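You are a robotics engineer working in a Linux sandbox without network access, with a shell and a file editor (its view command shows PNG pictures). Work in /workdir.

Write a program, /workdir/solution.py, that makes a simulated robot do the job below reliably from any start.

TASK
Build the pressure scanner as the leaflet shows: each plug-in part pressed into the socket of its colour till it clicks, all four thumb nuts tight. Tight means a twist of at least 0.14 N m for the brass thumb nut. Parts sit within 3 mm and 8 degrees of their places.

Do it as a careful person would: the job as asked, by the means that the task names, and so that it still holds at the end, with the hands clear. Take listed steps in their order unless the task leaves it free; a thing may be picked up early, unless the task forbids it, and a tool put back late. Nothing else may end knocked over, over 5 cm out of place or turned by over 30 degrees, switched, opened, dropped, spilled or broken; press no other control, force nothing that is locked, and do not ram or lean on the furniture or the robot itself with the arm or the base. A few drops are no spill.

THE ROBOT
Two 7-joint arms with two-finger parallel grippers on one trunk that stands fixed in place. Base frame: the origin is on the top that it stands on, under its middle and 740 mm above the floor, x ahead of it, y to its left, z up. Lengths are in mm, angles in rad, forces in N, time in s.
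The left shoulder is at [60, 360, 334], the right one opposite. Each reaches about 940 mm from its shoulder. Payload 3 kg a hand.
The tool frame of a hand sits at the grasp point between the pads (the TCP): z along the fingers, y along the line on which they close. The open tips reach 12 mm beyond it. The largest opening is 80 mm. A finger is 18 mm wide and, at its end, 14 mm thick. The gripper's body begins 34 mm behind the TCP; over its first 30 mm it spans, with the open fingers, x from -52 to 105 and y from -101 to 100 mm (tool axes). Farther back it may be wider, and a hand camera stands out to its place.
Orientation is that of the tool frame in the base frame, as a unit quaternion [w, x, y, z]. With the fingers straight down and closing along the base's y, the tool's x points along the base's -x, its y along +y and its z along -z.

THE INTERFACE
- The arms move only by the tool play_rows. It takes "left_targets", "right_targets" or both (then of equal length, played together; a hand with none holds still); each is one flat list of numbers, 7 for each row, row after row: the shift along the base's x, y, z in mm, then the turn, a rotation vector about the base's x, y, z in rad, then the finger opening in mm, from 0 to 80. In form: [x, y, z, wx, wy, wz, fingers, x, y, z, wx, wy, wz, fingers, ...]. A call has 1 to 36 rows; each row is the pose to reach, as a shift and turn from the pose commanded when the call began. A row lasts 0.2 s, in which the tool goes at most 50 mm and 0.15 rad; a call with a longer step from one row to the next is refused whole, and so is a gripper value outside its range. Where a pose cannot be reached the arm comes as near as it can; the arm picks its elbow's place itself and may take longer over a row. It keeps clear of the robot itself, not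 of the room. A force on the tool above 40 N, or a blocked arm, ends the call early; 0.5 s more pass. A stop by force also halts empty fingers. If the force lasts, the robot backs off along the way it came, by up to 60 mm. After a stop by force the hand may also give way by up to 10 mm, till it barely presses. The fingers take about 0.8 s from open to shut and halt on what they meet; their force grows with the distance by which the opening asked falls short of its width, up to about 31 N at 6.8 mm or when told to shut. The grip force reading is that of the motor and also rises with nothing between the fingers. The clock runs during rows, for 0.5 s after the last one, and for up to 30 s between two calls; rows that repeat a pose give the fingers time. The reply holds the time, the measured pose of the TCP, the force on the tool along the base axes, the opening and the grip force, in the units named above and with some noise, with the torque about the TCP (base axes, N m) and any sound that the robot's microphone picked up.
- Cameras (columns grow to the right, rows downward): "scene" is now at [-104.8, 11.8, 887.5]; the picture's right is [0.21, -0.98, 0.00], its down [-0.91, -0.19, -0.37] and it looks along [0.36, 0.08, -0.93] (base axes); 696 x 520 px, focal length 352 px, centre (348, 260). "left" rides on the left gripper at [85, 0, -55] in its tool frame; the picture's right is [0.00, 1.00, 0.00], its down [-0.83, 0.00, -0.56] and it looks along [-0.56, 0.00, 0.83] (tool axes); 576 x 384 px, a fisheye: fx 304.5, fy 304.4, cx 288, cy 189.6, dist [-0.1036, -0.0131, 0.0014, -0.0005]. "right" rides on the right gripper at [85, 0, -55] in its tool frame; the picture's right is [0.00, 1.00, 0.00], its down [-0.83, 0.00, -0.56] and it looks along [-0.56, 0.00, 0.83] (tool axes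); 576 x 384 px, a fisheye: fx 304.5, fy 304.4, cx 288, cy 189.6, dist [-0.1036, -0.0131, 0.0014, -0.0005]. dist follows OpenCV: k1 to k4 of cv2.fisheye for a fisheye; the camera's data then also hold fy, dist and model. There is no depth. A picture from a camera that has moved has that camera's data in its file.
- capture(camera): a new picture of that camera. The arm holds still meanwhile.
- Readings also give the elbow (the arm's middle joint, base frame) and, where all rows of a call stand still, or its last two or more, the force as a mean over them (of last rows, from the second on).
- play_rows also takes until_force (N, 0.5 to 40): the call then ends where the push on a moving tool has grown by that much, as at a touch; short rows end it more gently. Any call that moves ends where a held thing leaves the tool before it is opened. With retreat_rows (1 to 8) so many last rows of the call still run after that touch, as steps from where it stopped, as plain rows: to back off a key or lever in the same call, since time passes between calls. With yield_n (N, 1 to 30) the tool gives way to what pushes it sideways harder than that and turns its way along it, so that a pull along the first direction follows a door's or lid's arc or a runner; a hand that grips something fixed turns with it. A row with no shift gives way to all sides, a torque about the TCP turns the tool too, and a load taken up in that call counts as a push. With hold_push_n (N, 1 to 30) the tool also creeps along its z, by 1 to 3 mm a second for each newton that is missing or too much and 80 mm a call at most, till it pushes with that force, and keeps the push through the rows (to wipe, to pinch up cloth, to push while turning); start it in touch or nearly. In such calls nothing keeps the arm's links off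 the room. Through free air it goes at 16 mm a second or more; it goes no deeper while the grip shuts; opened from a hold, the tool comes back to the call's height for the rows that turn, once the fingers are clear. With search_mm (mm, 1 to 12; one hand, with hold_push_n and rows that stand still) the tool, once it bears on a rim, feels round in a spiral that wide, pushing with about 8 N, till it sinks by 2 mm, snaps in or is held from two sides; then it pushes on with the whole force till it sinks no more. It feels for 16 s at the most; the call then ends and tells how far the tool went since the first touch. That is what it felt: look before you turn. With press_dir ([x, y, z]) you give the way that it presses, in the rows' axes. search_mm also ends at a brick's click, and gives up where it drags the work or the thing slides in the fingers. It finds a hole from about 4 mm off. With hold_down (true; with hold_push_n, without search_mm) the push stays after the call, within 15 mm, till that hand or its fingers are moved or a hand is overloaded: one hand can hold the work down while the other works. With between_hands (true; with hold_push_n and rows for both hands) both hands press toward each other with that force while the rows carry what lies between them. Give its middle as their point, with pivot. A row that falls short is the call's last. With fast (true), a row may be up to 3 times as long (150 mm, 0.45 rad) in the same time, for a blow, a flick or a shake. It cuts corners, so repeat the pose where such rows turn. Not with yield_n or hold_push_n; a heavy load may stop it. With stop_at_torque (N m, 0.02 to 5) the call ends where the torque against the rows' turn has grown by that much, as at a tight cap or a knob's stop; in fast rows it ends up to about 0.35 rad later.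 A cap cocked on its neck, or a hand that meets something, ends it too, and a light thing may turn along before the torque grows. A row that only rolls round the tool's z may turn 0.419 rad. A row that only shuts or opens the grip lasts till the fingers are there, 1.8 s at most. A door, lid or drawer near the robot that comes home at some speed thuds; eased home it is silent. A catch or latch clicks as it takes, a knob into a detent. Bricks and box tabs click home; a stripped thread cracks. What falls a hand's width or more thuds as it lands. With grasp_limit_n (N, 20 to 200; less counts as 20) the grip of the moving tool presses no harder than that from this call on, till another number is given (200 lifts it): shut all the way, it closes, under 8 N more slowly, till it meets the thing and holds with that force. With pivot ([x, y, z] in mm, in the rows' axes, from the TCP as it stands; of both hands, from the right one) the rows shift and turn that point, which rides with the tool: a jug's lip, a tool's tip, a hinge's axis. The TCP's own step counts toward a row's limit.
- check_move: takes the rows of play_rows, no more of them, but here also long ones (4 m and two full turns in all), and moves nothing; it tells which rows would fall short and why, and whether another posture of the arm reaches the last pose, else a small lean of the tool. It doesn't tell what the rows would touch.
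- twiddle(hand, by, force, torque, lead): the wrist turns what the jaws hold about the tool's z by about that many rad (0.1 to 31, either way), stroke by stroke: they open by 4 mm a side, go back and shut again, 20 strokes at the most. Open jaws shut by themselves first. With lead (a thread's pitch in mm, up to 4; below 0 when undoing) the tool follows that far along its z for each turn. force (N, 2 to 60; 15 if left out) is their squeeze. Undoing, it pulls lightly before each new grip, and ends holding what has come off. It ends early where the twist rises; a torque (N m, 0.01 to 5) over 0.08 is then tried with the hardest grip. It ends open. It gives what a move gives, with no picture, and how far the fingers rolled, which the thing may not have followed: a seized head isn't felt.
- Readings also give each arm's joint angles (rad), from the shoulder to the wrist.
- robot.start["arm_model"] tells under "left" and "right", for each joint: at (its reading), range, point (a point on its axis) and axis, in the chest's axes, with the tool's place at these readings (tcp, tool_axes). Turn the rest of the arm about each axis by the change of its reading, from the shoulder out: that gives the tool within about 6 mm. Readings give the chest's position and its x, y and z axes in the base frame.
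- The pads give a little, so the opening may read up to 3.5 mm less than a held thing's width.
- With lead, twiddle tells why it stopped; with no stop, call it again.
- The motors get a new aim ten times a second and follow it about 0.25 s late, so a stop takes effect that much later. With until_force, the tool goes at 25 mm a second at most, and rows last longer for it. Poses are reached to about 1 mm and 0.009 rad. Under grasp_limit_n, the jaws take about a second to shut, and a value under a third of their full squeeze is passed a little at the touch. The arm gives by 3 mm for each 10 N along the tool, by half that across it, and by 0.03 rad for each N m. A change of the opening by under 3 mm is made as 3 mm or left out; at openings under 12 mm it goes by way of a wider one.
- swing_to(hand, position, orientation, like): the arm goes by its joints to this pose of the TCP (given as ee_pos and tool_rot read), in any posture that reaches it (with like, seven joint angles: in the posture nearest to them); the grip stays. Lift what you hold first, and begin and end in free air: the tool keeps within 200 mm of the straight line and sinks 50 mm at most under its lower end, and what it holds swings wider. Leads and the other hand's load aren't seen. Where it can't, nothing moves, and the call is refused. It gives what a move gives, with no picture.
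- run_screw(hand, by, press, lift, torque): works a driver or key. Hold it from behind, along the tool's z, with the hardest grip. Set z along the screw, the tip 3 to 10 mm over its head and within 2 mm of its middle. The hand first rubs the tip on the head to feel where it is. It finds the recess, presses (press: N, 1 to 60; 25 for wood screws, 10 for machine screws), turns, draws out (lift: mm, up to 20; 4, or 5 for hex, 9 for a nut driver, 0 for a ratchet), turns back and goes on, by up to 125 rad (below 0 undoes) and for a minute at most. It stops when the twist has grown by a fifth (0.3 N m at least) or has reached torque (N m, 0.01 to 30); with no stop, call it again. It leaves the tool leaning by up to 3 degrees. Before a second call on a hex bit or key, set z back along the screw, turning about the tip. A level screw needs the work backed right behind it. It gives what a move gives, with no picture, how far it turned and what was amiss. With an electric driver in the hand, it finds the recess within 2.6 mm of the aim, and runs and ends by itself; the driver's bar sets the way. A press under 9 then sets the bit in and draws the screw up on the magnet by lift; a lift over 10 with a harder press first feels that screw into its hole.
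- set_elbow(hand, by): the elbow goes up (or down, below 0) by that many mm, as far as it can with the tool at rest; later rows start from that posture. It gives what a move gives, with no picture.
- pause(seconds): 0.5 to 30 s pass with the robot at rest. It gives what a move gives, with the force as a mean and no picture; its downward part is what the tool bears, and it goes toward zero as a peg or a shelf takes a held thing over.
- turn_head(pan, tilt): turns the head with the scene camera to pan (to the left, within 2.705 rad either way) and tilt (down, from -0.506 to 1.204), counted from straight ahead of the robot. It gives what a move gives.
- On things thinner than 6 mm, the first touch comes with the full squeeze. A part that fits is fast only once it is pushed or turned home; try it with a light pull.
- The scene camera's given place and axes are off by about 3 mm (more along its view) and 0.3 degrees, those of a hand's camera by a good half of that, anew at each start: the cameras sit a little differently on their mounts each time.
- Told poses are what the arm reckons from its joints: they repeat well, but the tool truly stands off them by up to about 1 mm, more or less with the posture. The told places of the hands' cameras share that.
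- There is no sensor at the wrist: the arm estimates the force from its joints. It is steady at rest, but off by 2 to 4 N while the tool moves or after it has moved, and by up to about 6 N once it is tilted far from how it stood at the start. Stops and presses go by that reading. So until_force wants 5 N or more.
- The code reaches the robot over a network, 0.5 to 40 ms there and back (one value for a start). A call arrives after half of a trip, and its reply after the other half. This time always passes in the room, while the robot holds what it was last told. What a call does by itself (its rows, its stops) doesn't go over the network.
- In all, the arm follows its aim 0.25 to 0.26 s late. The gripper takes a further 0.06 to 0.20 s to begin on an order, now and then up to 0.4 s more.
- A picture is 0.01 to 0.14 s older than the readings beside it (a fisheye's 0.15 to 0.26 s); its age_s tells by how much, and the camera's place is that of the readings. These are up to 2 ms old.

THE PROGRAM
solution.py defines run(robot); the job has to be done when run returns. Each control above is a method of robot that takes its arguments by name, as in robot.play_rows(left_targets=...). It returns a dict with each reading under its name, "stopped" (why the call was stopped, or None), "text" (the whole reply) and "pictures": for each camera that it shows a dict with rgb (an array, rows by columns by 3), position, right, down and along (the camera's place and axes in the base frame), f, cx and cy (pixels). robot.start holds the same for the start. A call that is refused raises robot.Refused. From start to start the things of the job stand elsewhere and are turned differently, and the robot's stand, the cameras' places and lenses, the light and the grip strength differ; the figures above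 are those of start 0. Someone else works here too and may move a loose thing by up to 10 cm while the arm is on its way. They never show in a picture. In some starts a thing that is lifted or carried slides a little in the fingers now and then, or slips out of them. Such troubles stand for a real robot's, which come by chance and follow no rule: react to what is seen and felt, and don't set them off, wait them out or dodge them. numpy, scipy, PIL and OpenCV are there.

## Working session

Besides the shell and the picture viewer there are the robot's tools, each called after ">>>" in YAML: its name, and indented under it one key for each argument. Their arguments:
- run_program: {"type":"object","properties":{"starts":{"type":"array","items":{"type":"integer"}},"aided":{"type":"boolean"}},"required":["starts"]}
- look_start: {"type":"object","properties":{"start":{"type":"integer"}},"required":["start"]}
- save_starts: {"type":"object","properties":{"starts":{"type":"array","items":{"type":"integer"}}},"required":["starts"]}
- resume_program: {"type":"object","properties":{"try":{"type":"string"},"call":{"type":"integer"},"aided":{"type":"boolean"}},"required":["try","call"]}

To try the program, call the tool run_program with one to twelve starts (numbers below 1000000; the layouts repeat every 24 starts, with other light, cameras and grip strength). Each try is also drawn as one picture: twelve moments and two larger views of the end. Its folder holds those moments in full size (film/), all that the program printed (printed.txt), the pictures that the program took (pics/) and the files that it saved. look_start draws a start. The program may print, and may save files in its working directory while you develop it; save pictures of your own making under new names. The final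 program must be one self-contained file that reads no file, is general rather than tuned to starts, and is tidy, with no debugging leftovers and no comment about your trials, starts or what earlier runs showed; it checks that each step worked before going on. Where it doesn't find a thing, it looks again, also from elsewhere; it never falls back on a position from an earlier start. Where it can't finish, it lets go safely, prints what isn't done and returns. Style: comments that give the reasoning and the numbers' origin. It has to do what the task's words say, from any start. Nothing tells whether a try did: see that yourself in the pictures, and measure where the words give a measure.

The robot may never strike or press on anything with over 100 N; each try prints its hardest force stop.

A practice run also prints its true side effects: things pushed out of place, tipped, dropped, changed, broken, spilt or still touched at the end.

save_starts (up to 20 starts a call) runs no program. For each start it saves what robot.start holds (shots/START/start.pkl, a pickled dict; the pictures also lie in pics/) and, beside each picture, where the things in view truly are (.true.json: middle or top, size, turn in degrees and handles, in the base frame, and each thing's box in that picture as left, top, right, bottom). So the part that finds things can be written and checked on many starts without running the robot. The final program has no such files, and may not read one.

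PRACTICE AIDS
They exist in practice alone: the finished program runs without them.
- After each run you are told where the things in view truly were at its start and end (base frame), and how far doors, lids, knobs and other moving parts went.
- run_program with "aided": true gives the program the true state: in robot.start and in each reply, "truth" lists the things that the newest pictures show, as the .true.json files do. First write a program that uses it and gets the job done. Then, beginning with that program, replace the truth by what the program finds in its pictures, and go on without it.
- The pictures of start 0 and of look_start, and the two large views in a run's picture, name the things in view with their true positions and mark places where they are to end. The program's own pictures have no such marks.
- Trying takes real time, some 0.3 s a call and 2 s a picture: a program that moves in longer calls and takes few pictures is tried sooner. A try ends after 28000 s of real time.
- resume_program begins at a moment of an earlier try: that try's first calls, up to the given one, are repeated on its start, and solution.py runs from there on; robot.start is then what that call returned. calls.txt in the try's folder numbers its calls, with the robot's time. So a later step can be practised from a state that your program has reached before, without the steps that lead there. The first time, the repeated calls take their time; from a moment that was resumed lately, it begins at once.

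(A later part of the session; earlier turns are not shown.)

```bash
cd /workdir && wc -l src/*.py && cat src/70_space.py
```

```text
    16 src/00_head.py
    91 src/10_geometry.py
    59 src/15_colours.py
   159 src/20_shapes.py
   114 src/25_parts.py
   156 src/30_view.py
   105 src/35_match.py
   147 src/40_find.py
   145 src/50_arm.py
   129 src/60_motion.py
   204 src/70_space.py
   147 src/75_lookout.py
   220 src/80_grasp.py
   373 src/90_job.py
  2065 total


# ---------------------------------------------------------------------------------------- space

CLUTTER = 28  # no small part, rail or holder on the table is taller
CARRY = 110  # a load passes just over the work: should it slip from higher up, it bounces far
# The robot keeps this far from its arms, and 18 to 34 mm from their feet, so that room round the
# feet counts for less.
BERTH, FOOT_SCALE = 15, 0.3
PARKED = np.array([-0.8, -0.6, 0, 2.3, 0, 1.44, -0.4])  # high up and turned outward


def ball_distance(points, middles, radii):
    squares = np.square(points).sum(-1)[..., None] + np.square(middles).sum(-1)[..., None, :]
    squares -= 2 * points @ np.swapaxes(middles, -1, -2)
    return (np.sqrt(np.abs(squares)) - radii).min(-1)


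def thing_distance(points, shape, pose):
    local = (points - pose[:3, 3]) @ pose[:3, :3]
    room = box_distance(local, *shape.bounds)
    close = room < 90  # farther off, the bounds tell enough
    room[close] = np.min([box_distance(local[close], *box) for box in shape.solids], 0)
    return room


def tightness(room, least, ample):
    """A cost for having only so much room: nothing when ample, 4 at the least, infinite below."""
    return np.where(room < least, np.inf, 4 * np.square(np.maximum(ample - room, 0) / (ample - least)))


class Space:
    """Knows what stands in the way, and takes the arms around it while the other one is parked."""

    def __init__(self, arms):
        self.arms = arms
        self.things = {}  # name: (shape, pose) of the large things
        self.floor = CLUTTER  # travelling hands stay above this
        self.mishaps = []  # (arm, tool pose) that were tried in vain

    def other(self, arm):
        return self.arms[arm is self.arms[0]]

    def things_but(self, name):
        return [thing for key, thing in self.things.items() if key != name]

    def distance(self, points, but=None):
        """How far points are from the large things."""
        nearest = np.full(points.shape[:-1], np.inf)
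        for thing in self.things_but(but):
            nearest = np.minimum(nearest, thing_distance(points, *thing))
        return nearest

    def arm_clearance(self, arm, joints, others=PARKED):
        """For each posture, the least room round the arm's links and between hand and robot."""
        balls, radii, inner_links = arm.chain.balls(joints), BALLS[:, 4], BALLS[:, 0] < 2
        hand = placed(arm.chain.links(joints)[:, -1], hand_points(OPEN / 2)[::-3])
        chain = self.other(arm).chain
        # A ball of 125 mm, 70 mm behind the TCP, holds the other hand with its camera.
        other = np.vstack([chain.balls(others), placed(chain.links(others)[-1], -70 * Z[None])]), np.append(radii, 125)
        outer = balls[:, ~inner_links]
        rooms = [np.minimum(self.distance(outer), outer[..., 2] - CLUTTER) - radii[~inner_links],
                 body_distance(outer, 0.85) - radii[~inner_links],
                 body_distance(hand, FOOT_SCALE),
                 ball_distance(balls, *other) - radii - BERTH,
                 ball_distance(hand, *other) - BERTH,
                 ball_distance(hand, balls[:, inner_links], radii[inner_links]) - BERTH]
        return np.hstack(rooms).min(1)

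    def clearance(self, arm, joints, others=PARKED):
        """For each posture in free air, the least room round arm, hand and load."""
        hand = placed(arm.chain.links(joints)[:, -1], np.vstack([hand_points(arm.gap), arm.load]))
        room = np.minimum(self.distance(hand), hand[..., 2] - self.floor).min(1)
        return np.minimum(room, self.arm_clearance(arm, joints, others))

    def reach(self, arm, tools):
        """A posture for each tool pose, and a cost for how awkward it is to get there."""
        joints, strain = arm.chain.solve(tools)
        cost = strain + tightness(self.arm_clearance(arm, joints), 4, 30)
        # Where the easiest posture is cramped, the elbow may swing aside.
        cramped = np.flatnonzero(cost > strain + 0.5)
        others = arm.chain.postures(tools[cramped], joints[cramped, 6:] + [-0.8, -0.5, -0.25, 0.25, 0.5, 0.8])
        costs = arm.chain.strain(others)
        usable = costs < cost[cramped, None]
        costs[usable] += tightness(self.arm_clearance(arm, others[usable]), 4, 30)
        for index, postures, options in zip(cramped, others, costs):
            if options.min() < cost[index]:
                joints[index], cost[index] = postures[options.argmin()], options.min()
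        # Round the mast there are pockets, from which the straight way home is barred at once.
        usable = np.isfinite(cost)
        cost[usable] += 6 * (self.arm_clearance(arm, 0.9 * joints[usable] + 0.1 * PARKED) < 0)
        return joints, cost + 0.2 * np.abs(joints - arm.joints).max(1) + self.misgiving(arm, tools)

    def descent(self, arm, high, low):
        """Like reach for the high tool poses, but the hand also has to go straight down to the low ones."""
        joints, cost = self.reach(arm, high)
        usable = np.isfinite(cost)
        high, low, lower = high[usable], low[usable], joints[usable]
        for share in (0.5, 1):
            lower, strain = arm.chain.solve(high + share * (low - high), lower)
            strain[np.abs(lower - joints[usable]).max(1) > 0.9] = np.inf  # the arm would have to flip over
            cost[usable] = np.maximum(cost[usable], strain + tightness(self.arm_clearance(arm, lower), 4, 30))
        cost[usable] += self.misgiving(arm, low)
        return joints, cost

    def misgiving(self, arm, tools):
        """A high cost for tool poses like one that has failed, a low one for any other at that place."""
        cost = 0
        for tried in (tool for who, tool in self.mishaps if who is arm):
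            unlike = np.square((tools - tried)[:, :3] / [0.4, 0.4, 0.4, 40]).sum(1)
            cost += 5 * np.exp(-unlike.sum(1)) + 1.5 * np.exp(-unlike[:, 3])
        return cost

    def route(self, arm, goal):
        """Postures to swing through, by some plain stops up in the air or, failing that, by chance ones."""
        ends = [arm.joints, goal]
        stops = [[heading, -0.1, 0, 2, 0, 1.24, goal[6]] for heading in (0, 0.8)]  # drawn in, and high up
        stops += arm.trail[-6:]  # the way in is also a way out
        for end in ends:
            tools = shifted(arm.chain.links(end)[-1], grid([0, 120, -100], [0], [45, 170]))
            eased = end + 0.35 * np.vstack([np.eye(7)[:3], -np.eye(7)[:4]])  # one large joint moved
            stops += [*arm.chain.solve(tools, end)[0], *eased, [end[0] + end[2], -0.1, 0, 2, 0, 1.24, end[6]]]
        for between in np.linspace(*ends, 5)[1:-1] if arm.held else []:
            tool = arm.chain.links(between)[-1]
            stops += list(arm.chain.solve(shifted(tool, grid([0, -90], [0], [CARRY - tool[2, 3]])), between)[0])
        way = self.shortest_way(arm, ends, np.array(stops))
        if way is None:
            for end, scatter in zip(ends * 2, (0.2, 0.2, 0.35, 0.35)):
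                chance = RANDOM.normal(end, scatter, (200, 7))
                room = self.clearance(arm, chance, self.other(arm).joints) - arm.chain.strain(chance)
                stops += list(chance[np.argsort(-room)[:30:3]])
            way = self.shortest_way(arm, ends, np.array(stops))
        if way is None:
            raise Cramped("there is no free way for the arm")
        return way

    def shortest_way(self, arm, ends, stops):
        """The shortest roomy way from one posture to another by any of the stops, or None."""
        stops, others = np.vstack([ends, stops[np.isfinite(arm.chain.strain(stops))]]), self.other(arm).joints
        rooms = self.clearance(arm, stops, others)
        stops = stops[(rooms > 8) | (np.arange(len(stops)) < 2)]

        def hazard(a, b):
            leg = np.linspace(stops[a], stops[b], math.ceil(np.abs(stops[b] - stops[a]).max() / 0.04) + 2)
            # Where a leg starts or ends in a narrow place, it only must not get narrower.
            ample = min([25] + [rooms[end] for end in (a, b) if end < 2])
            cost = float(tightness(self.clearance(arm, leg, others).min(), min(8, ample - 3), ample))
            if arm.held:
                cost += np.maximum(arm.chain.links(leg)[:, -1, 2, 3] - CARRY, 0).sum() / 1000
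            return cost

        # A* search, which judges a leg's hazard only when its turn comes.
        queue, reached = [(0, 0, True, [0])], set()
        while queue:
            outlook, cost, judged, way = heapq.heappop(queue)
            if way[-1] in reached or cost == np.inf:
                continue
            if not judged:
                extra = hazard(*way[-2:])
                heapq.heappush(queue, (outlook + extra, cost + extra, True, way))
            elif way[-1] == 1:
                return stops[way[1:]]
            else:
                reached.add(way[-1])
                for index, stop in enumerate(stops):
                    onward = cost + np.abs(stop - stops[way[-1]]).max() + 0.3 * (index != 1)
                    heapq.heappush(queue, (onward + np.abs(stop - stops[1]).max(), onward, False, [*way, index]))
        return None

    def travel(self, arm, goal):
        if goal is not PARKED:
            self.park(self.other(arm))
        try:
            for joints in self.route(arm, goal):
                arm.trail += [arm.joints]
                if arm.swing(joints):
                    arm.check_hold()
                    raise Setback("the arm was stopped on its way")
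        except Setback:
            self.mishaps.append((arm, arm.chain.links(goal)[-1]))
            raise

    def is_parked(self, arm):
        return np.abs(arm.joints - PARKED).max() < 0.3

    def park(self, arm):
        if not self.is_parked(arm):
            self.travel(arm, PARKED)

    def go_to_best(self, arms, tools, costs=0.0):
        """Takes one of the arms to the best of the tool poses in free air; returns which to which."""
        for _ in range(3):  # a pose to which there is no way counts as a mishap, so the next is another
            options = []
            for arm in arms:
                joints, effort = self.reach(arm, tools)
                total = costs + effort + self.is_parked(arm) + tightness(self.clearance(arm, joints), 6, 25)
                options.append((total.min(), arm, total.argmin(), joints[total.argmin()]))
            cost, arm, index, joints = min(options, key=lambda option: option[0])
            if not np.isfinite(cost):
                break
            with contextlib.suppress(Cramped):
                self.travel(arm, joints)
                return arm, index
        raise Cramped("there is no room for the hand")
```

```bash
cd /workdir && cat src/90_job.py | head -420
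```

```text
# -------------------------------------------------------------------------------------- the job

ATTEMPTS = 12  # for each step
PLUG_LENGTH = 6
PRESS = 28  # push fits take up to 24 N, and the arm may overrate its push by 4 N
THREAD_START = 4.5  # a nut slips down its post till it is this far above its seat
THREAD_TURN = THREAD_START / 0.8 * 2 * math.pi  # an M5 thread has a pitch of 0.8
NUT_GRIP = 30  # the fingers then slip at 0.3 N m: twice the task's twist, yet too little to turn the base
# How far a part may be off: as it is gripped, and as it is seated, in the base's axes;
# while it is held, and if it has slid down or swivelled between the pads, in the tool's.
GRIPPED = (2, 2, 0.1, 0.02, 0.02, 0.02)
SEATED = (0.5, 0.5, 2, 0.03, 0.03, 0.03)
HELD = (0.5, 0.3, 0.2, 0.02, 0.02, 0.02)
SLID = (0.4, 0.3, 3, 0.03, 0.15, 0.02)


class Job:
    """Does the leaflet's steps, each till it is seen and felt to have worked."""

    def __init__(self, robot):
        self.link = Link(robot)
        self.space = Space([Arm(self.link, "right"), Arm(self.link, "left")])
        self.lookout = Lookout(self.space)
        self.arm = self.space.arms[0]  # the one that handled a part last
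        self.to_do = list(STEPS)
        self.set_down = False  # whether this step's part was let go in its place
        self.tries = 0  # with this grip: two at fitting it, then two at laying it down neatly
        self.wound = 0  # how far it has been turned, if it is a nut

    def build(self):
        self.persist(self.lookout.first_survey)
        while self.to_do:
            kind, place = self.to_do[0]
            self.space.mishaps, self.lookout.hint = [], None
            self.set_down, self.wound = False, 0
            if kind is NUT:
                self.persist(self.install, kind, np.add(place, THREAD_START * Z))
                self.persist(self.tighten, place)
            else:
                self.persist(self.install, kind, place)
            self.add_to_work(kind, place)
            self.to_do.pop(0)

    def persist(self, action, *arguments):
        for _ in range(ATTEMPTS):
            try:
                return action(*arguments)
            except (Setback, self.link.robot.Refused) as setback:
                print(f"Trying again: {setback}.")
                self.back_off()
        raise Impasse("there were too many setbacks")

    def seat(self, place):
        return self.lookout.base_pose @ pose_of(place)

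    def install(self, kind, place):
        """Gets a part into its place, from wherever it lies or is held."""
        eye = None
        for _ in range(2 * self.set_down):  # it may be there after all
            view = self.lookout.look_at(centre_of(kind, self.seat(place)), 170, [0, 0.3, PLUMB], away_from=eye)
            if self.shows_fitted(view, kind, place):
                return
            eye = view.eye
        self.set_down = False
        for _ in range(4):  # enough to move it into the open and turn it off its head
            if not self.arm.held:
                self.pick(kind, self.lookout.find(kind), place)
            self.tries += 1
            if self.tries <= 2:
                self.fit(kind, place)
                return
            self.lay_down(self.fitter(kind, place), anyhow=self.tries > 4)
        raise Setback(f"the {kind.name} cannot be gripped squarely")

    def fitter(self, kind, place):
        """The arm that is better placed to fit a part; in doubt, the one at work."""
        grasp = grasps(kind, np.eye(4))[0]
        return min(self.space.arms,
                   key=lambda arm: fittings(self.space, grasp, self.seat(place), arm)[1].min() + (arm is not self.arm))

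    @property
    def clicked(self):
        return any("snap" in sound or "click" in sound for sound in self.link.sounds)

    def add_to_work(self, kind, place):
        lookout = self.lookout
        lookout.work = lookout.work._replace(shape=lookout.work.shape.joined(kind.shape, place))
        if kind.large:
            lookout.work = lookout.work._replace(shade=kind.shade, patch=kind.patch, least=0.13)
            lookout.loose_boards.pop(0)
            self.space.things.pop(kind.name, None)
        self.space.things[BASE.name] = lookout.work.shape, lookout.base_pose

    # Taking up and laying down

    def pick(self, kind, match, place):
        grasp, arm, joints = choose_grasp(self.space, kind, match, self.seat(place))
        self.arm, self.tries = arm, 0 if grasp.square else 2
        arm.grip(grasp.opening)
        self.space.travel(arm, joints)
        view = arm.look()
        close = found_again(kind.shape, match.pose, view, GRIPPED)
        if close.fit < 0.17:  # a part scores from 0.25 in its place, and the bare table under 0.05
            self.space.mishaps.append((arm, arm.aim))
            raise Setback(f"the {kind.name} is no longer where it was")
        overturned = match.pose @ OVERTURNED[0]
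        if kind is NUT and found_again(NUT.shape, overturned, view, GRIPPED).fit > 1.2 * close.fit:
            match.pose = squared_up(NUT, overturned)  # from this near, its collar shows
            self.pick(kind, match, place)
            return
        pose = shifted(match.pose, centre_of(kind, close.pose) - centre_of(kind, match.pose))
        tool = pose @ inverse(grasp.hold)
        arm.move(above(tool, 28))
        short = arm.feel(tool)
        if short > 1:
            arm.move(above(arm.tool, 0.5))
        if distance(arm.tool, tool) > 3:
            self.space.mishaps.append((arm, tool))
            raise Setback(f"the fingers did not get down round the {kind.name}")
        arm.grip(0)
        if not self.grips(grasp.width, grasp.opening - 8):  # a skewed part may jam by its corners
            arm.grip(grasp.opening)
            self.space.mishaps.append((arm, tool))
            raise Setback(f"the fingers did not close on the {kind.name}")
        # Closing centres the part between the pads, wherever the hand came to stand.
        slip = placed(inverse(arm.tool), tool[None, :3, 3])[0] * [1, 0, 1]
        arm.held = grasp._replace(hold=shifted(grasp.hold, slip))
        self.see_grip()
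        self.lookout.emptied.append(centre_of(kind, pose))
        self.space.things.pop(kind.name, None)
        arm.move(shifted(arm.aim, RISE * Z), step=12)
        self.check_hold()

    def see_grip(self):
        """Notes how far off the pads' middle a part was gripped, before it is lifted and can slide."""
        view, grasp = self.arm.look(), self.arm.held
        guesses = view.tool @ shifted(grasp.hold, np.outer([-2, 0, 2], X))
        match = closest_of(Match(grasp.kind.shape, guess, [view], GRIPPED, spans=WIDE) for guess in guesses)
        off = centre_of(grasp.kind, inverse(view.tool) @ match.pose) - centre_of(grasp.kind, grasp.hold)
        if match.edges > 0.3 and np.linalg.norm(off) < 3.5:
            self.arm.held = grasp._replace(hold=shifted(grasp.hold, off))

    def grips(self, width, widest=0):
        return width - 3.5 < self.arm.gap < max(width, widest) + 1.5  # the pads give by up to 3.5 mm

    def check_hold(self):
        arm = self.arm
        if arm.held and arm.gap < 3:
            name, arm.held, self.lookout.hint = arm.held.kind.name, None, np.append(arm.tool[:2, 3], 15)
            raise Setback(f"the {name} slipped out of the fingers")

    def lay_down(self, taker, anyhow=False):
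        arm = self.arm
        tools, costs = layings(self.lookout, arm, taker)
        tool = tools[self.space.go_to_best([arm], shifted(tools, RISE * Z), costs)[1]]
        self.see_hold()
        grasp = arm.held
        arm.move(shifted(tool, (CLUTTER + 2) * Z))
        arm.feel(shifted(tool, -8 * Z))
        lowest = placed(arm.tool, np.vstack([hand_points(arm.gap), arm.load]))[:, 2].min()
        if lowest > 5.5 and not anyhow:  # the lowest rail is 6 high
            self.space.mishaps.append((arm, shifted(tool, RISE * Z)))
            raise Setback(f"something lies where the {grasp.kind.name} was to be laid")
        arm.move(shifted(arm.tool, 0.3 * Z))
        self.lookout.hint = centre_of(grasp.kind, arm.tool @ grasp.hold)
        self.let_go(arm.gap + RELEASE)
        arm.move(shifted(arm.aim, RISE * Z), step=15)

    def let_go(self, opening):
        self.arm.grip(opening)
        self.arm.held = None

    def back_off(self):
        """Raises any low hand into free air, and notes whether a part was lost."""
        for arm in self.space.arms:
            lowest = placed(arm.tool, np.vstack([hand_points(arm.gap), arm.load]))[:, 2].min()
            if lowest < POST_TOP and self.space.clearance(arm, arm.joints[None])[0] < 12:
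                arm.feel(shifted(arm.aim, min(POST_TOP + 12 - lowest, RISE) * Z), step=5)
        with contextlib.suppress(Setback):
            self.check_hold()

    # Fitting

    def see_hold(self):
        """Takes a view past the held part, if any, and notes how that sits in the fingers now."""
        self.check_hold()
        view, grasp = self.arm.look(), self.arm.held
        if not grasp:
            return view
        shape, guess, axes = grasp.kind.shape, view.tool @ grasp.hold, view.tool[:3, :3]
        stayed = Match(shape, guess, [view], GRIPPED, axes)
        slides = grid([0], [0], [0, 3, 6], [0], np.arange(-5, 6) / 10, [0])
        poses = nudged(guess, slides, np.array(grasp.kind.pinch), axes)
        likeliest = poses[np.argsort(-agreement(shape, poses, [view])[0])[:3]]
        slid = closest_of(Match(shape, pose, [view], SLID, axes, WIDE) for pose in [*poses[slides[:, 4] == 0], *likeliest])
        if slid.fit > max(1.3 * stayed.fit, 0.25):
            hold = inverse(view.tool) @ slid.pose
            pitch = np.clip(grasp.pitch - turn_between(grasp.hold, hold)[1], LOWEST_PITCH, HIGHEST_PITCH)
            self.arm.held = grasp._replace(hold=hold, pitch=pitch)
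            raise Setback(f"the {grasp.kind.name} has shifted in the fingers")
        return view.past(guess, shape.solids)

    def see_work(self, view):
        """Brings the base's pose up to date. If it has been moved, seeks it from high up and either side."""
        work = self.lookout.work
        if self.lookout.track(work.shape, view):
            return
        middle, axes, views = self.lookout.base_pose[:3, 3], hand_axes(circle(16)), []
        for side in (-1, 1):
            tools = pose_of(middle + 200 * Z + side * (self.aside + 70) * axes[..., 1], axes)
            with contextlib.suppress(Setback):
                self.space.go_to_best([self.arm], tools)
                views.append(self.see_hold())
        if views:
            self.lookout.place_large(work, views, middle - 250, middle + 250)
        raise Setback("the base is no longer where it was")

    @property
    def aside(self):
        """A held board hides what is under it, so the camera has to look from this far beside."""
        return np.abs(self.arm.load[:, 1]).max() + 70 if self.arm.held and self.arm.held.kind.large else 0

    def line_up(self, kind, place):
        """Carries the held part over its seat; returns the tool pose that puts it there."""
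        arm, rise = self.arm, over_posts(kind, self.seat(place))
        tools, costs = fittings(self.space, arm.held, self.seat(place), arm)
        tool = tools[costs.argmin()]
        self.space.go_to_best([arm], shifted(tool, rise + np.outer([-self.aside, self.aside], tool[:3, 1])))
        self.see_work(self.see_hold())
        tools, costs = fittings(self.space, arm.held, self.seat(place))
        nearest = np.argmax(tools[:, :3, 1] @ tool[:3, 1])
        if costs[nearest] == np.inf or tools[nearest, 2, 2] > -math.cos(0.3) or not self.grips(arm.held.width):
            self.tries = 2
            raise Setback(f"the {kind.name} cannot be fitted as it is held")
        arm.move(shifted(tools[nearest], rise), step=20)
        if kind.large:
            self.see_hold()
        return tools[nearest]

    def fit(self, kind, place):
        arm = self.arm
        self.insert(kind, self.line_up(kind, place), PLUG_LENGTH if kind.plug else POST_TOP - place[2])
        self.set_down, self.lookout.hint = True, centre_of(kind, arm.tool @ arm.held.hold)
        self.let_go(arm.held.width + 4.5)  # wider, the fingers would catch on the neighbours
        self.check_fitted(kind, place)

    def insert(self, kind, tool, depth):
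        """Lowers the held part that deep over its posts or into its socket, where it must click."""
        arm, self.link.sounds = self.arm, []

        def is_within(height):
            return arm.tool[2, 3] - tool[2, 3] < height

        arm.move(shifted(tool, (depth + 7) * Z), step=12)
        arm.feel(shifted(tool, -2.5 * Z), step=1, force=12 if kind.plug else 8)  # enough to slide in on a chamfer
        if not is_within(3.2) and not self.clicked:  # it may bear on a rim
            arm.search(12 if kind.plug else 8)
        if kind.plug and is_within(PLUG_LENGTH - 0.8) and not self.clicked:
            arm.feel(shifted(arm.aim, -(PRESS * GIVE[2] + PLUG_LENGTH) * Z), step=1, force=PRESS)
        self.check_hold()
        if not (self.clicked if kind.plug else is_within(3.2)):
            raise Setback(f"the {kind.name} did not go home")
        arm.move(shifted(arm.tool, 0.3 * Z))

    def check_fitted(self, kind, place):
        """Draws the hand up off a part and makes sure that it stays in its place."""
        self.arm.move(shifted(self.arm.aim, 40 * Z), step=15)
        view = self.arm.look()
        if not self.shows_fitted(view, kind, place):
            raise Setback(f"the {kind.name} is not seen in its place")

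    def shows_fitted(self, view, kind, place):
        """Whether the view shows the part within the task's 3 mm and 8 degrees of its place."""
        work = self.lookout.work.shape

        def is_seated():
            seat = self.seat(place)
            match = Match(kind.shape.set_on(work, place), seat, [view], SEATED, spans=WIDE)
            askew = math.degrees(np.linalg.norm(turn_between(match.pose, seat)))
            # An empty post scores up to 0.3. A plug has been heard to click, so less will do for it.
            return match.fit > (0.2 if kind.plug else 0.33) and distance(match.pose, seat) < 3 and askew < 8

        # If not at first sight, the base may have been dragged along a little.
        return is_seated() or (self.lookout.track(work.joined(kind.shape, place), view) and is_seated())

    # Tightening

    def stroke(self):
        """The longest run of rolls, from where the hand is, for which it has room and reach."""
        arm, chain = self.arm, self.arm.chain
        rolls = np.sort((spread(chain.low[6] + 0.15, chain.high[6] - 0.15, 0.1) - arm.joints[6]) * chain.sense[6])
        joints = arm.joints + np.outer(rolls * chain.sense[6], np.eye(7)[6])
        hands = hands_at(chain.links(joints)[:, -1], arm.gap)
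        room = np.minimum(self.space.arm_clearance(arm, joints), self.space.distance(hands, BASE.name).min(1))
        here = np.abs(rolls).argmin()
        run = np.cumsum(room < min(10, room[here] - 1))
        free = rolls[run == run[here]][int(run[here] > 0):]
        return free[0], free[-1]

    def tighten(self, place):
        """Runs a nut down its post, stroke by stroke, till the fingers slip on it."""
        grasp = grasps(NUT, np.eye(4))[0]
        tools, costs = fittings(self.space, grasp, self.seat(place))
        self.arm, index = self.space.go_to_best(self.space.arms, shifted(tools, 45 * Z), costs)
        self.space.mishaps.append((self.arm, self.arm.aim))  # should this try fail, the next is another
        self.arm.grip(grasp.opening)
        self.see_work(self.arm.look())
        if self.arm.feel(fittings(self.space, grasp, self.seat(place))[0][index], step=3) > 2:
            raise Setback("the fingers did not get down round the thumb nut")
        limit = self.wound + 1.5 * THREAD_TURN
        while not self.twist(grasp.width):
            if self.wound > limit:
                raise Setback("the thumb nut did not get tight")
        self.check_fitted(NUT, place)

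    def twist(self, width):
        """Turns the nut on by one stroke; tells whether it is tight."""
        arm, (start, end) = self.arm, self.stroke()
        if end - start < 1.1:
            raise Setback("the hand has no room to turn")
        arm.move(shifted(arm.aim, 6 * Z))  # open, the fingers would catch on the sockets beside the nut
        arm.roll(start)
        arm.feel(shifted(arm.aim, -6 * Z))
        arm.grip(0, grasp_limit_n=NUT_GRIP)
        wrist = arm.joints[6]
        try:
            if not self.grips(width):
                raise Setback("the fingers did not close on the thumb nut")
            if self.wound < 0.85 * THREAD_TURN:
                arm.roll(end - start, stop_at_torque=0.6)  # more than that, and the hand has met something
            elif self.is_tight():
                return True
            else:
                arm.roll(end - start - 1, step=0.25, stop_at_torque=0.25)  # it is about to meet its seat
            return False
        finally:
            self.wound += abs(arm.joints[6] - wrist)
            arm.grip(width + 5.5, grasp_limit_n=200)

    def is_tight(self):
        """Turns the gripped nut on by 1 rad, unless it stands fast.

        The arm's torque reading wanders by as much as the task's twist, but the fingers tell it:
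        the nut has eight flats, and its corners force the pads apart only at a twist of
        diameter * sin(22.5 degrees) * grip force. That is 0.16 N m at 24 N, before any friction.
        """
        gaps = [self.arm.gap]
        for _ in range(10):
            self.arm.roll(0.1)
            gaps.append(self.arm.gap)
            if gaps[-1] - min(gaps) > 0.45:  # two steps of the reading; a corner makes three
                return True
        return False

    def finish(self):
        """Lays down what is still held and takes the hands out of the way."""
        with contextlib.suppress(Impasse):
            self.persist(lambda: self.arm.held and self.lay_down(self.arm, anyhow=True))
        for arm in self.space.arms:
            with contextlib.suppress(Impasse):
                self.persist(self.space.park, arm)


def run(robot):
    job = Job(robot)
    try:
        job.build()
        print("The pressure scanner is built.")
    except Impasse as impasse:
        print(f"Stopped, as {impasse}. Not done: {', '.join(kind.name for kind, _ in job.to_do)}.")
    job.finish()
```

```bash
cd /workdir && cat src/00_head.py src/10_geometry.py src/15_colours.py src/20_shapes.py src/25_parts.py
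```

```text
"""Builds the pressure scanner in the order of its leaflet.

Lengths are in mm, angles in rad, forces in N. A pose is a 4 x 4 matrix in the base frame.
"""
import contextlib
import copy
import functools
import heapq
import math
import time
import typing

import cv2
import numpy as np
from scipy.spatial.transform import Rotation


# ------------------------------------------------------------------------------------ geometry

X, Y, Z = np.eye(3)


def unit(v):
    return v / (np.linalg.norm(v, axis=-1, keepdims=True) + 1e-12)


def rotation(vector):
    return Rotation.from_rotvec(np.reshape(vector, (-1, 3))).as_matrix().reshape(np.shape(vector) + (3,))


def turn_between(a, b):
    """The rotation vector, in the base's axes, that turns pose a to pose b."""
    return Rotation.from_matrix(b[:3, :3] @ a[:3, :3].T).as_rotvec()


def pose_of(position=(0, 0, 0), axes=np.eye(3)):
    """One pose, or a stack of them where the arguments are stacks."""
    position = np.asarray(position, float)
    pose = np.zeros(np.broadcast_shapes(position.shape[:-1], axes.shape[:-2]) + (4, 4))
    pose[..., :3, :3], pose[..., :3, 3], pose[..., 3, 3] = axes, position, 1
    return pose


def level_pose(position, yaw):
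    return pose_of(position, rotation(np.multiply.outer(yaw, Z)))


def yaw_of(pose):
    return math.atan2(pose[1, 0], pose[0, 0])


def shifted(pose, by):
    return pose_of(pose[..., :3, 3] + by, pose[..., :3, :3])


def inverse(pose):
    return np.linalg.inv(pose)


def turned(pose, vectors):
    return vectors @ np.swapaxes(pose[..., :3, :3], -1, -2)


def placed(pose, points):
    return turned(pose, points) + pose[..., None, :3, 3]


def nudged(pose, values, pivot=np.zeros(3), axes=np.eye(3)):
    """The pose shifted by values[:3] and turned by values[3:] about a point of its own."""
    centred = pose @ pose_of(pivot)
    shift, turn = values[..., :3] @ axes.T, values[..., 3:] @ axes.T
    return pose_of(centred[..., :3, 3] + shift, rotation(turn) @ centred[..., :3, :3]) @ pose_of(-pivot)


def distance(a, b):
    return float(np.linalg.norm(a[:3, 3] - b[:3, 3]))


def grid(*axes):
    """All combinations of the values along the axes, one to a row."""
    return np.stack(np.meshgrid(*axes, indexing="ij"), -1).reshape(-1, len(axes)).astype(float)


def spread(low, high, step):
    """Evenly spaced values from low to high, no more than step apart."""
    return np.linspace(low, high, math.ceil((high - low) / step - 1e-9) + 1)


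def circle(count):
    return np.arange(count) * 2 * math.pi / count


def box_distance(points, low, high):
    """Signed distance of points from a box whose sides lie along the axes."""
    excess = np.maximum(np.asarray(low) - points, points - np.asarray(high))
    return np.linalg.norm(np.maximum(excess, 0), axis=-1) + np.minimum(excess.max(-1), 0)


def behind_boxes(points, eye, boxes):
    """For each point and each (low, high) box: does the box cut the line of sight?"""
    sight = eye - points
    length = np.linalg.norm(sight, axis=1, keepdims=True)
    reach = (boxes[None] - points[:, None, None]) / (sight / length + 1e-12)[:, None, None]
    enter, leave = reach.min(2).max(2), reach.max(2).min(2)
    # A line that merely starts on the box or grazes it passes.
    return np.minimum(leave, length) - np.maximum(enter, 0) > 0.3



# -------------------------------------------------------------------------------------- colours
# Colours are taken relative to the teal table top, which cancels each camera's cast and the
# light's strength. A shade is a range of log(red / green), of log(blue / green) and of log
# brightness; the ranges hold what the hand cameras show of the kit in light and in shadow.

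ANY = (-9, 9)
SHADES = {
    "table": ((-0.15, 0.15), (-0.13, 0.13), ANY),
    "red": ((0.75, 9), (-0.24, 0.04), ANY),
    "pink": ((0.6, 1.3), (0.04, 0.4), ANY),
    "orange": ((0.7, 1.4), (-1.1, -0.24), ANY),
    "yellow": ((0.25, 0.68), (-9, -0.38), ANY),
    "olive": ((-0.1, 0.68), (-9, -0.2), ANY),
    "green": ((-0.6, 0.14), (-0.6, -0.14), ANY),
    "blue": ((-0.7, 0.36), (0.24, 9), ANY),
    "neutral": ((0.17, 0.6), (-0.4, 0.14), ANY),
    "grey": ((0.17, 0.5), (-0.2, 0.14), (-0.9, 9)),
    "light": ((0.17, 0.62), (-0.2, 0.14), (-0.15, 9)),
    "black": ((0.15, 0.62), (-0.35, 0.2), (-9, -0.25)),
    "hole": (ANY, ANY, (-9, -0.6)),
    "mirror": (ANY, ANY, ANY),
}
# How a finish looks where it faces up and where it faces sideways: metal mirrors the table.
FINISHES = {"white": ("light", "grey"), "steel": ("light", "mirror"), "brass": ("yellow", "olive")}


def tones_of(rgb):
    red, green, blue = np.moveaxis(np.log(rgb + 6), -1, 0)  # the 6 calms the grain in black
    return np.stack([red - green, blue - green, np.maximum(np.maximum(red, green), blue)], -1)


def table_tone(views):
    """The commonest tone in pictures that look down on the table."""
    tones = np.vstack([tones_of(view.rgb[20:250:3, 100:480:3]).reshape(-1, 3) for view in views])
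    counts, reds, blues = np.histogram2d(*tones[:, :2].T, 50, [(-1, 1), (-1, 1)])
    i, j = np.unravel_index(cv2.blur(counts, (3, 3)).argmax(), counts.shape)
    return np.median(tones[np.abs(tones[:, :2] - [reds[i], blues[j]]).max(1) < 0.1], 0)


def likeness(tones, ranges):
    """From 1 well inside a shade's ranges down to 0 well outside."""
    low, high = np.array(ranges, np.float32).T
    depth = np.minimum(tones - low, high - tones) / np.array([0.1, 0.1, 0.3], np.float32)
    return np.clip(0.5 + depth, 0, 1).prod(-1)


def shades_of(rgb, table):
    """For each of the SHADES, a picture of how well each pixel has it."""
    tones = tones_of(rgb) - table
    # Brightness counts against the table close by, so that the arm's shadow does not matter.
    bare = likeness(tones, SHADES["table"])
    sums = cv2.resize(np.dstack([bare * tones[..., 2], bare]), None, fx=1 / 8, fy=1 / 8, interpolation=cv2.INTER_AREA)
    sums = cv2.GaussianBlur(sums, (0, 0), 3) + 0.05 * cv2.GaussianBlur(sums, (0, 0), 15)
    tones[..., 2] -= cv2.resize(sums[..., 0] / (sums[..., 1] + 1e-6), bare.shape[::-1])
    shades = {name: likeness(tones, ranges) for name, ranges in SHADES.items()}
    shades["mirror"] /= 2  # a mirror may show anything, which speaks neither for it nor against it
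    return shades


# --------------------------------------------------------------------------------------- shapes

def even_directions(count):
    height = 1 - (2 * np.arange(count) + 1) / count
    angle, radius = np.arange(count) * math.pi * (3 - math.sqrt(5)), np.sqrt(1 - height ** 2)
    return np.column_stack([radius * np.cos(angle), radius * np.sin(angle), height])


DIRECTIONS = even_directions(600)  # about 8 degrees apart


def inner(low, high, step):
    """The middles of equal pieces, each about step long."""
    count = max(1, round((high - low) / step))
    return low + (np.arange(count) + 0.5) * (high - low) / count


def spokes(radius, step):
    angles = circle(max(8, round(2 * math.pi * radius / step)))
    return np.column_stack([np.cos(angles), np.sin(angles), 0 * angles])


class Shape:
    """A rigid thing made of blocks and upright cylinders, sampled for matching with pictures.

    An edge sample holds a point, its tangent, the normals of the two faces that meet there,
    a radius (for the outline of a cylinder, which shifts with the point of view), the index
    of its solid and a weight. A face sample holds a point, its normal, its solid, the area
    that it counts for, and its shade when it faces up and when it faces sideways.
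    """

    def __init__(self, step):
        self.step = step
        self.edges = np.zeros((0, 15))
        self.faces = np.zeros((0, 10))
        self.solids = np.zeros((0, 2, 3))
        self.screens = np.zeros((0, 2, 3))  # boxes that do nothing but hide it

    def _add_edge(self, points, tangent, first, second, radius=0, weight=1):
        tail = np.array([radius, len(self.solids) - 1, weight], float)
        rows = np.hstack(np.broadcast_arrays(points, tangent, first, second, tail))
        self.edges = np.vstack([self.edges, rows])

    def _add_face(self, points, normal, area, finish):
        if finish:
            shades = [list(SHADES).index(shade) for shade in FINISHES.get(finish, (finish, finish))]
            tail = np.tile([len(self.solids) - 1, area / len(points), *shades], (len(points), 1))
            self.faces = np.vstack([self.faces, np.hstack([*np.broadcast_arrays(points, normal), tail])])

    def block(self, middle, size, bottom, top, finish, weight=1, step=None):
        step = step or self.step
        ends = np.array([[middle[0] - size[0] / 2, middle[1] - size[1] / 2, bottom],
                         [middle[0] + size[0] / 2, middle[1] + size[1] / 2, top]])
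        self.solids = np.concatenate([self.solids, ends[None]])
        thin = top - bottom < 2.5  # its lower edges blur into the upper ones
        axes = np.eye(3)
        for a, b, c in ((0, 1, 2), (1, 0, 2), (2, 0, 1)):
            for i, j in ((0, 0), (0, 1), (1, 0), (1, 1)):
                if not thin or (a != 2 and j == 1):
                    points = grid(inner(*ends[:, a], step), [ends[i, b]], [ends[j, c]]) @ axes[[a, b, c]]
                    self._add_edge(points, axes[a], (2 * i - 1) * axes[b], (2 * j - 1) * axes[c], weight=weight)
            for i in (0, 1):
                if not thin or a == 2:
                    points = grid([ends[i, a]], *(inner(*ends[:, k], 1.5 * step) for k in (b, c))) @ axes[[a, b, c]]
                    area = np.prod(ends[1, [b, c]] - ends[0, [b, c]])
                    self._add_face(points, (2 * i - 1) * axes[a], weight * area, finish)
        return self

    def cylinder(self, middle, radius, bottom, top, finish, bore=0, weight=1, emphasis=1):
        """With emphasis, a small feature that tells which way round a thing is counts for more."""
        x, y = middle
        self.solids = np.concatenate([self.solids, [[[x - radius, y - radius, bottom], [x + radius, y + radius, top]]]])
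        outward = spokes(radius, self.step)
        for height in inner(bottom, top, self.step):
            self._add_face([x, y, height] + radius * outward, outward,
                           emphasis * 2 * math.pi * radius * min(self.step, top - bottom), finish)
            for side in (-radius, radius):
                self._add_edge(np.array([[x, y, height]]), Z, Z, -Z, side, weight)
        for height, normal in ((bottom, -Z), (top, Z)):
            self._add_edge([x, y, height] + radius * outward, np.cross(Z, outward), normal, outward, weight=weight)
            rings = np.vstack([r * spokes(r, self.step) for r in inner(bore, radius, self.step)])
            self._add_face([x, y, height] + rings, normal, emphasis * math.pi * (radius ** 2 - bore ** 2), finish)
            if bore:
                self.ring(middle, bore, height, normal, weight)
                self._add_face([x, y, height] + bore / 2 * spokes(0, 1), normal, 3 * math.pi * bore ** 2, "hole")
        return self

    def ring(self, middle, radius, height, normal=Z, weight=1):
        """A circle drawn on a face of the solid that was added last."""
        outward = spokes(radius, self.step)
        self._add_edge([*middle, height] + radius * outward, np.cross(Z, outward), normal, normal, weight=weight)
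        return self

    def frame(self, middle, size, height, weight=1):
        """A rectangle drawn on top of the solid that was added last."""
        for a, along, across in ((0, X, Y), (1, Y, X)):
            for side in (-0.5, 0.5):
                run = inner(-size[a] / 2, size[a] / 2, self.step)
                points = [*middle, height] + np.outer(run, along) + side * size[1 - a] * across
                self._add_edge(points, along, Z, Z, weight=weight)
        return self

    def joined(self, other, shift):
        """A new shape of this one and another on top of it, which is shifted but not turned."""
        edges, faces = other.edges.copy(), other.faces[::3].copy()  # fewer samples do for the whole
        faces[:, 7] *= 3
        edges[:, :3] += shift
        faces[:, :3] += shift
        edges[:, 13] += len(self.solids)
        faces[:, 6] += len(self.solids)
        lit = box_distance(self.faces[:, :2], *(other.bounds + shift)[:, :2]) > 0  # the rest is in deep shade
        whole = Shape(self.step)
        whole.edges, whole.faces = np.vstack([self.edges, edges]), np.vstack([self.faces[lit], faces])
        whole.solids = np.concatenate([self.solids, other.solids + shift])
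        return whole

    def set_on(self, other, shift):
        """This shape, as far as it shows when it is joined to the other with that shift."""
        shape = copy.copy(self)
        shape.screens = other.solids - shift
        return shape

    def _unhidden(self, points, solid, eye):
        hidden = behind_boxes(points, eye, np.concatenate([self.solids, self.screens]))
        hidden[np.arange(len(points)), solid.astype(int)] = False
        return ~hidden.any(1)

    def edges_seen(self, eye):
        """Points, tangents and weights of the edges in sight from eye (in the shape's frame)."""
        points, tangents = self.edges[:, :3], self.edges[:, 3:6]
        points = points + self.edges[:, 12:13] * unit(np.cross(tangents, eye - points))
        sight = unit(eye - points)
        facing = np.maximum((sight * self.edges[:, 6:9]).sum(1), (sight * self.edges[:, 9:12]).sum(1))
        # A face seen nearly edge-on is too narrow to resolve; a cylinder's outline always shows.
        seen = (facing > 0.12) | (self.edges[:, 12] != 0)
        seen[seen] = self._unhidden(points[seen], self.edges[seen, 13], eye)
        return points[seen], tangents[seen], self.edges[seen, 14]

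    @functools.lru_cache(maxsize=None)
    def areas_seen(self, direction):
        """The apparent area of each face sample from one of the DIRECTIONS."""
        areas = self.faces[:, 7] * np.maximum(self.faces[:, 3:6] @ DIRECTIONS[direction], 0)
        seen = areas > 0
        areas[seen] *= self._unhidden(self.faces[seen, :3], self.faces[seen, 6], 1e4 * DIRECTIONS[direction])
        return areas

    @property
    def points(self):
        return np.vstack([self.edges[:, :3], self.faces[:, :3]])

    @property
    def bounds(self):
        return np.array([self.solids[:, 0].min(0), self.solids[:, 1].max(0)])

    @property
    def middle(self):
        return self.bounds.mean(0)


# ---------------------------------------------------------------------------------------- parts
# All sizes were measured on the kit with the hand cameras. A part's frame has its origin under
# its middle, and its axes run like the base's once the part is in place.

POSTS = [(-62, 40), (62, 40), (62, -8), (-62, -8)]
POST_TOP = 55
SENSOR_SOCKETS = {"white": (48, -32), "blue": (16, -32), "yellow": (-16, -32), "red": (-48, -32)}


def base_shape():
    shape = Shape(2).block((0, 0), (149, 103), 11, 13, "white", weight=0.5, step=6)
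    shape.block((0, 0), (120, 80), 0, 10, None, weight=0, step=40)  # its feet do not show
    for foot in POSTS + [(-62, -42), (0, -42), (62, -42)]:
        shape.cylinder(foot, 4.6, 13.4, 21, "brass", emphasis=4)
    for post in POSTS:
        shape.cylinder(post, 2.45, 21.4, POST_TOP - 1, None)
    return shape


def board_shape(size, colour, holes, sockets):
    shape = Shape(1.5).block((0, 0), size, 0, 2, colour, weight=0.5, step=5)
    for hole in holes:
        shape.ring(hole, 2.8, 2.2).ring(hole, 5.05, 2.2)
    for middle, outside, inside, top, finish in sockets:
        shape.block(middle, outside, 2, top, finish, step=2.5).frame(middle, inside, top, weight=0.5)
    return shape


def sensor_board_shape():
    sockets = [(middle, (20, 20), (16, 11), 9, colour) for colour, middle in SENSOR_SOCKETS.items()]
    shape = board_shape((143.7, 97.6), "green", POSTS, sockets)
    return shape.block((0, 4), (35.8, 13.8), 2, 14.8, "black", step=2.5)


def logger_board_shape():
    sockets = [((-16, 0), (40, 20.2), (32.4, 12.4), 12, "black"), ((24, 0), (18, 22), (12, 16.2), 12, "orange")]
    return board_shape((143.6, 65.7), "blue", grid([-62, 62], [-24, 24]), sockets)


def sensor_shape(colour):
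    shape = Shape(1.5).block((0, 0), (17.8, 17.8), 6, 18, colour).block((0, 0), (13.8, 9), 0, 6, "black")
    for x in (-4.5, 4.5):
        shape.cylinder((x, 0), 1.8, 18, 24.5, "black", weight=0.5, emphasis=2)
    return shape


def terminal_shape():
    shape = Shape(1.5).block((0, 0), (9, 13.8), 0, 6, "black").block((0, 0), (15.8, 19.8), 6, 20, "orange")
    for y in (-5, 5):
        shape.cylinder((0, y), 2.2, 20, 20.4, "steel", weight=0.5)
    return shape


def controller_shape():
    shape = Shape(1.5).block((0, 0), (30, 10), 0, 6, "black").block((0, 0), (39.8, 19.8), 6, 14, "black")
    return shape.block((0, 0), (18, 14), 14, 16, "steel")


def spacer_shape():
    return Shape(1.5).cylinder((0, 0), 6, 0, 20, "steel", bore=2.8)


def nut_shape():
    # The edges of the collar under its head count for little: brass on brass hardly shows.
    collar = Shape(1.5).cylinder((0, 0), 6, 0, 3.6, "brass", bore=2.55, weight=0.3)
    return collar.cylinder((0, 0), 8.85, 3.6, 12, "brass", bore=2.55)


class Kind(typing.NamedTuple):
    name: str
    shape: Shape
    shade: str  # it is spotted by a patch of this shade
    patch: float  # of about this radius
    least: float  # a match must be this good: between what it scores and what look-alikes do
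    turns: int = 1  # in how many ways round it is the same
    pinch: tuple = ()  # where the pads hold it, high enough to clear what lies round its place
    widths: tuple = ()  # its width there along x and y; 0 where no finger fits

    @property
    def large(self):
        return self.turns == 1

    @property
    def plug(self):
        return self.turns == 2

    @property
    def round(self):
        return self.turns > 2


def sensor(colour):
    shade, least = ("light", 0.27) if colour == "white" else (colour, 0.15)
    return Kind(f"{colour} sensor", sensor_shape(colour), shade, 10, least, 2, (0, 0, 13.5), (18, 18))


BASE = Kind("base", base_shape(), "grey", 65, 0.2)
SENSOR_BOARD = Kind("sensor board", sensor_board_shape(), "green", 62, 0.2, 1, (0, 4, 9.5), (36, 14))
LOGGER_BOARD = Kind("logger board", logger_board_shape(), "blue", 50, 0.2, 1, (-5, 0, 9.5), (0, 20))
TERMINAL = Kind("terminal block", terminal_shape(), "orange", 10, 0.2, 2, (0, 0, 14.5), (16, 20))
CONTROLLER = Kind("controller", controller_shape(), "neutral", 16, 0.1, 2, (0, 0, 13.5), (40, 20))
SPACER = Kind("spacer", spacer_shape(), "light", 6.5, 0.48, 24, (0, 0, 12), (12, 12))
NUT = Kind("thumb nut", nut_shape(), "yellow", 9, 0.42, 24, (0, 0, 12), (17.5, 17.5))

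# The leaflet's steps 2 to 7: each part with its place in the base's frame.
STEPS = [(SENSOR_BOARD, (0, 0, 21)),
         *((sensor(colour), (*socket, 24.3)) for colour, socket in SENSOR_SOCKETS.items()),
         *((SPACER, (*post, 23)) for post in POSTS),
         (LOGGER_BOARD, (0, 16, 43)),
         *((NUT, (*post, 45)) for post in POSTS),
         (TERMINAL, (24, 16, 49.3)),
         (CONTROLLER, (-16, 16, 49.3))]
```

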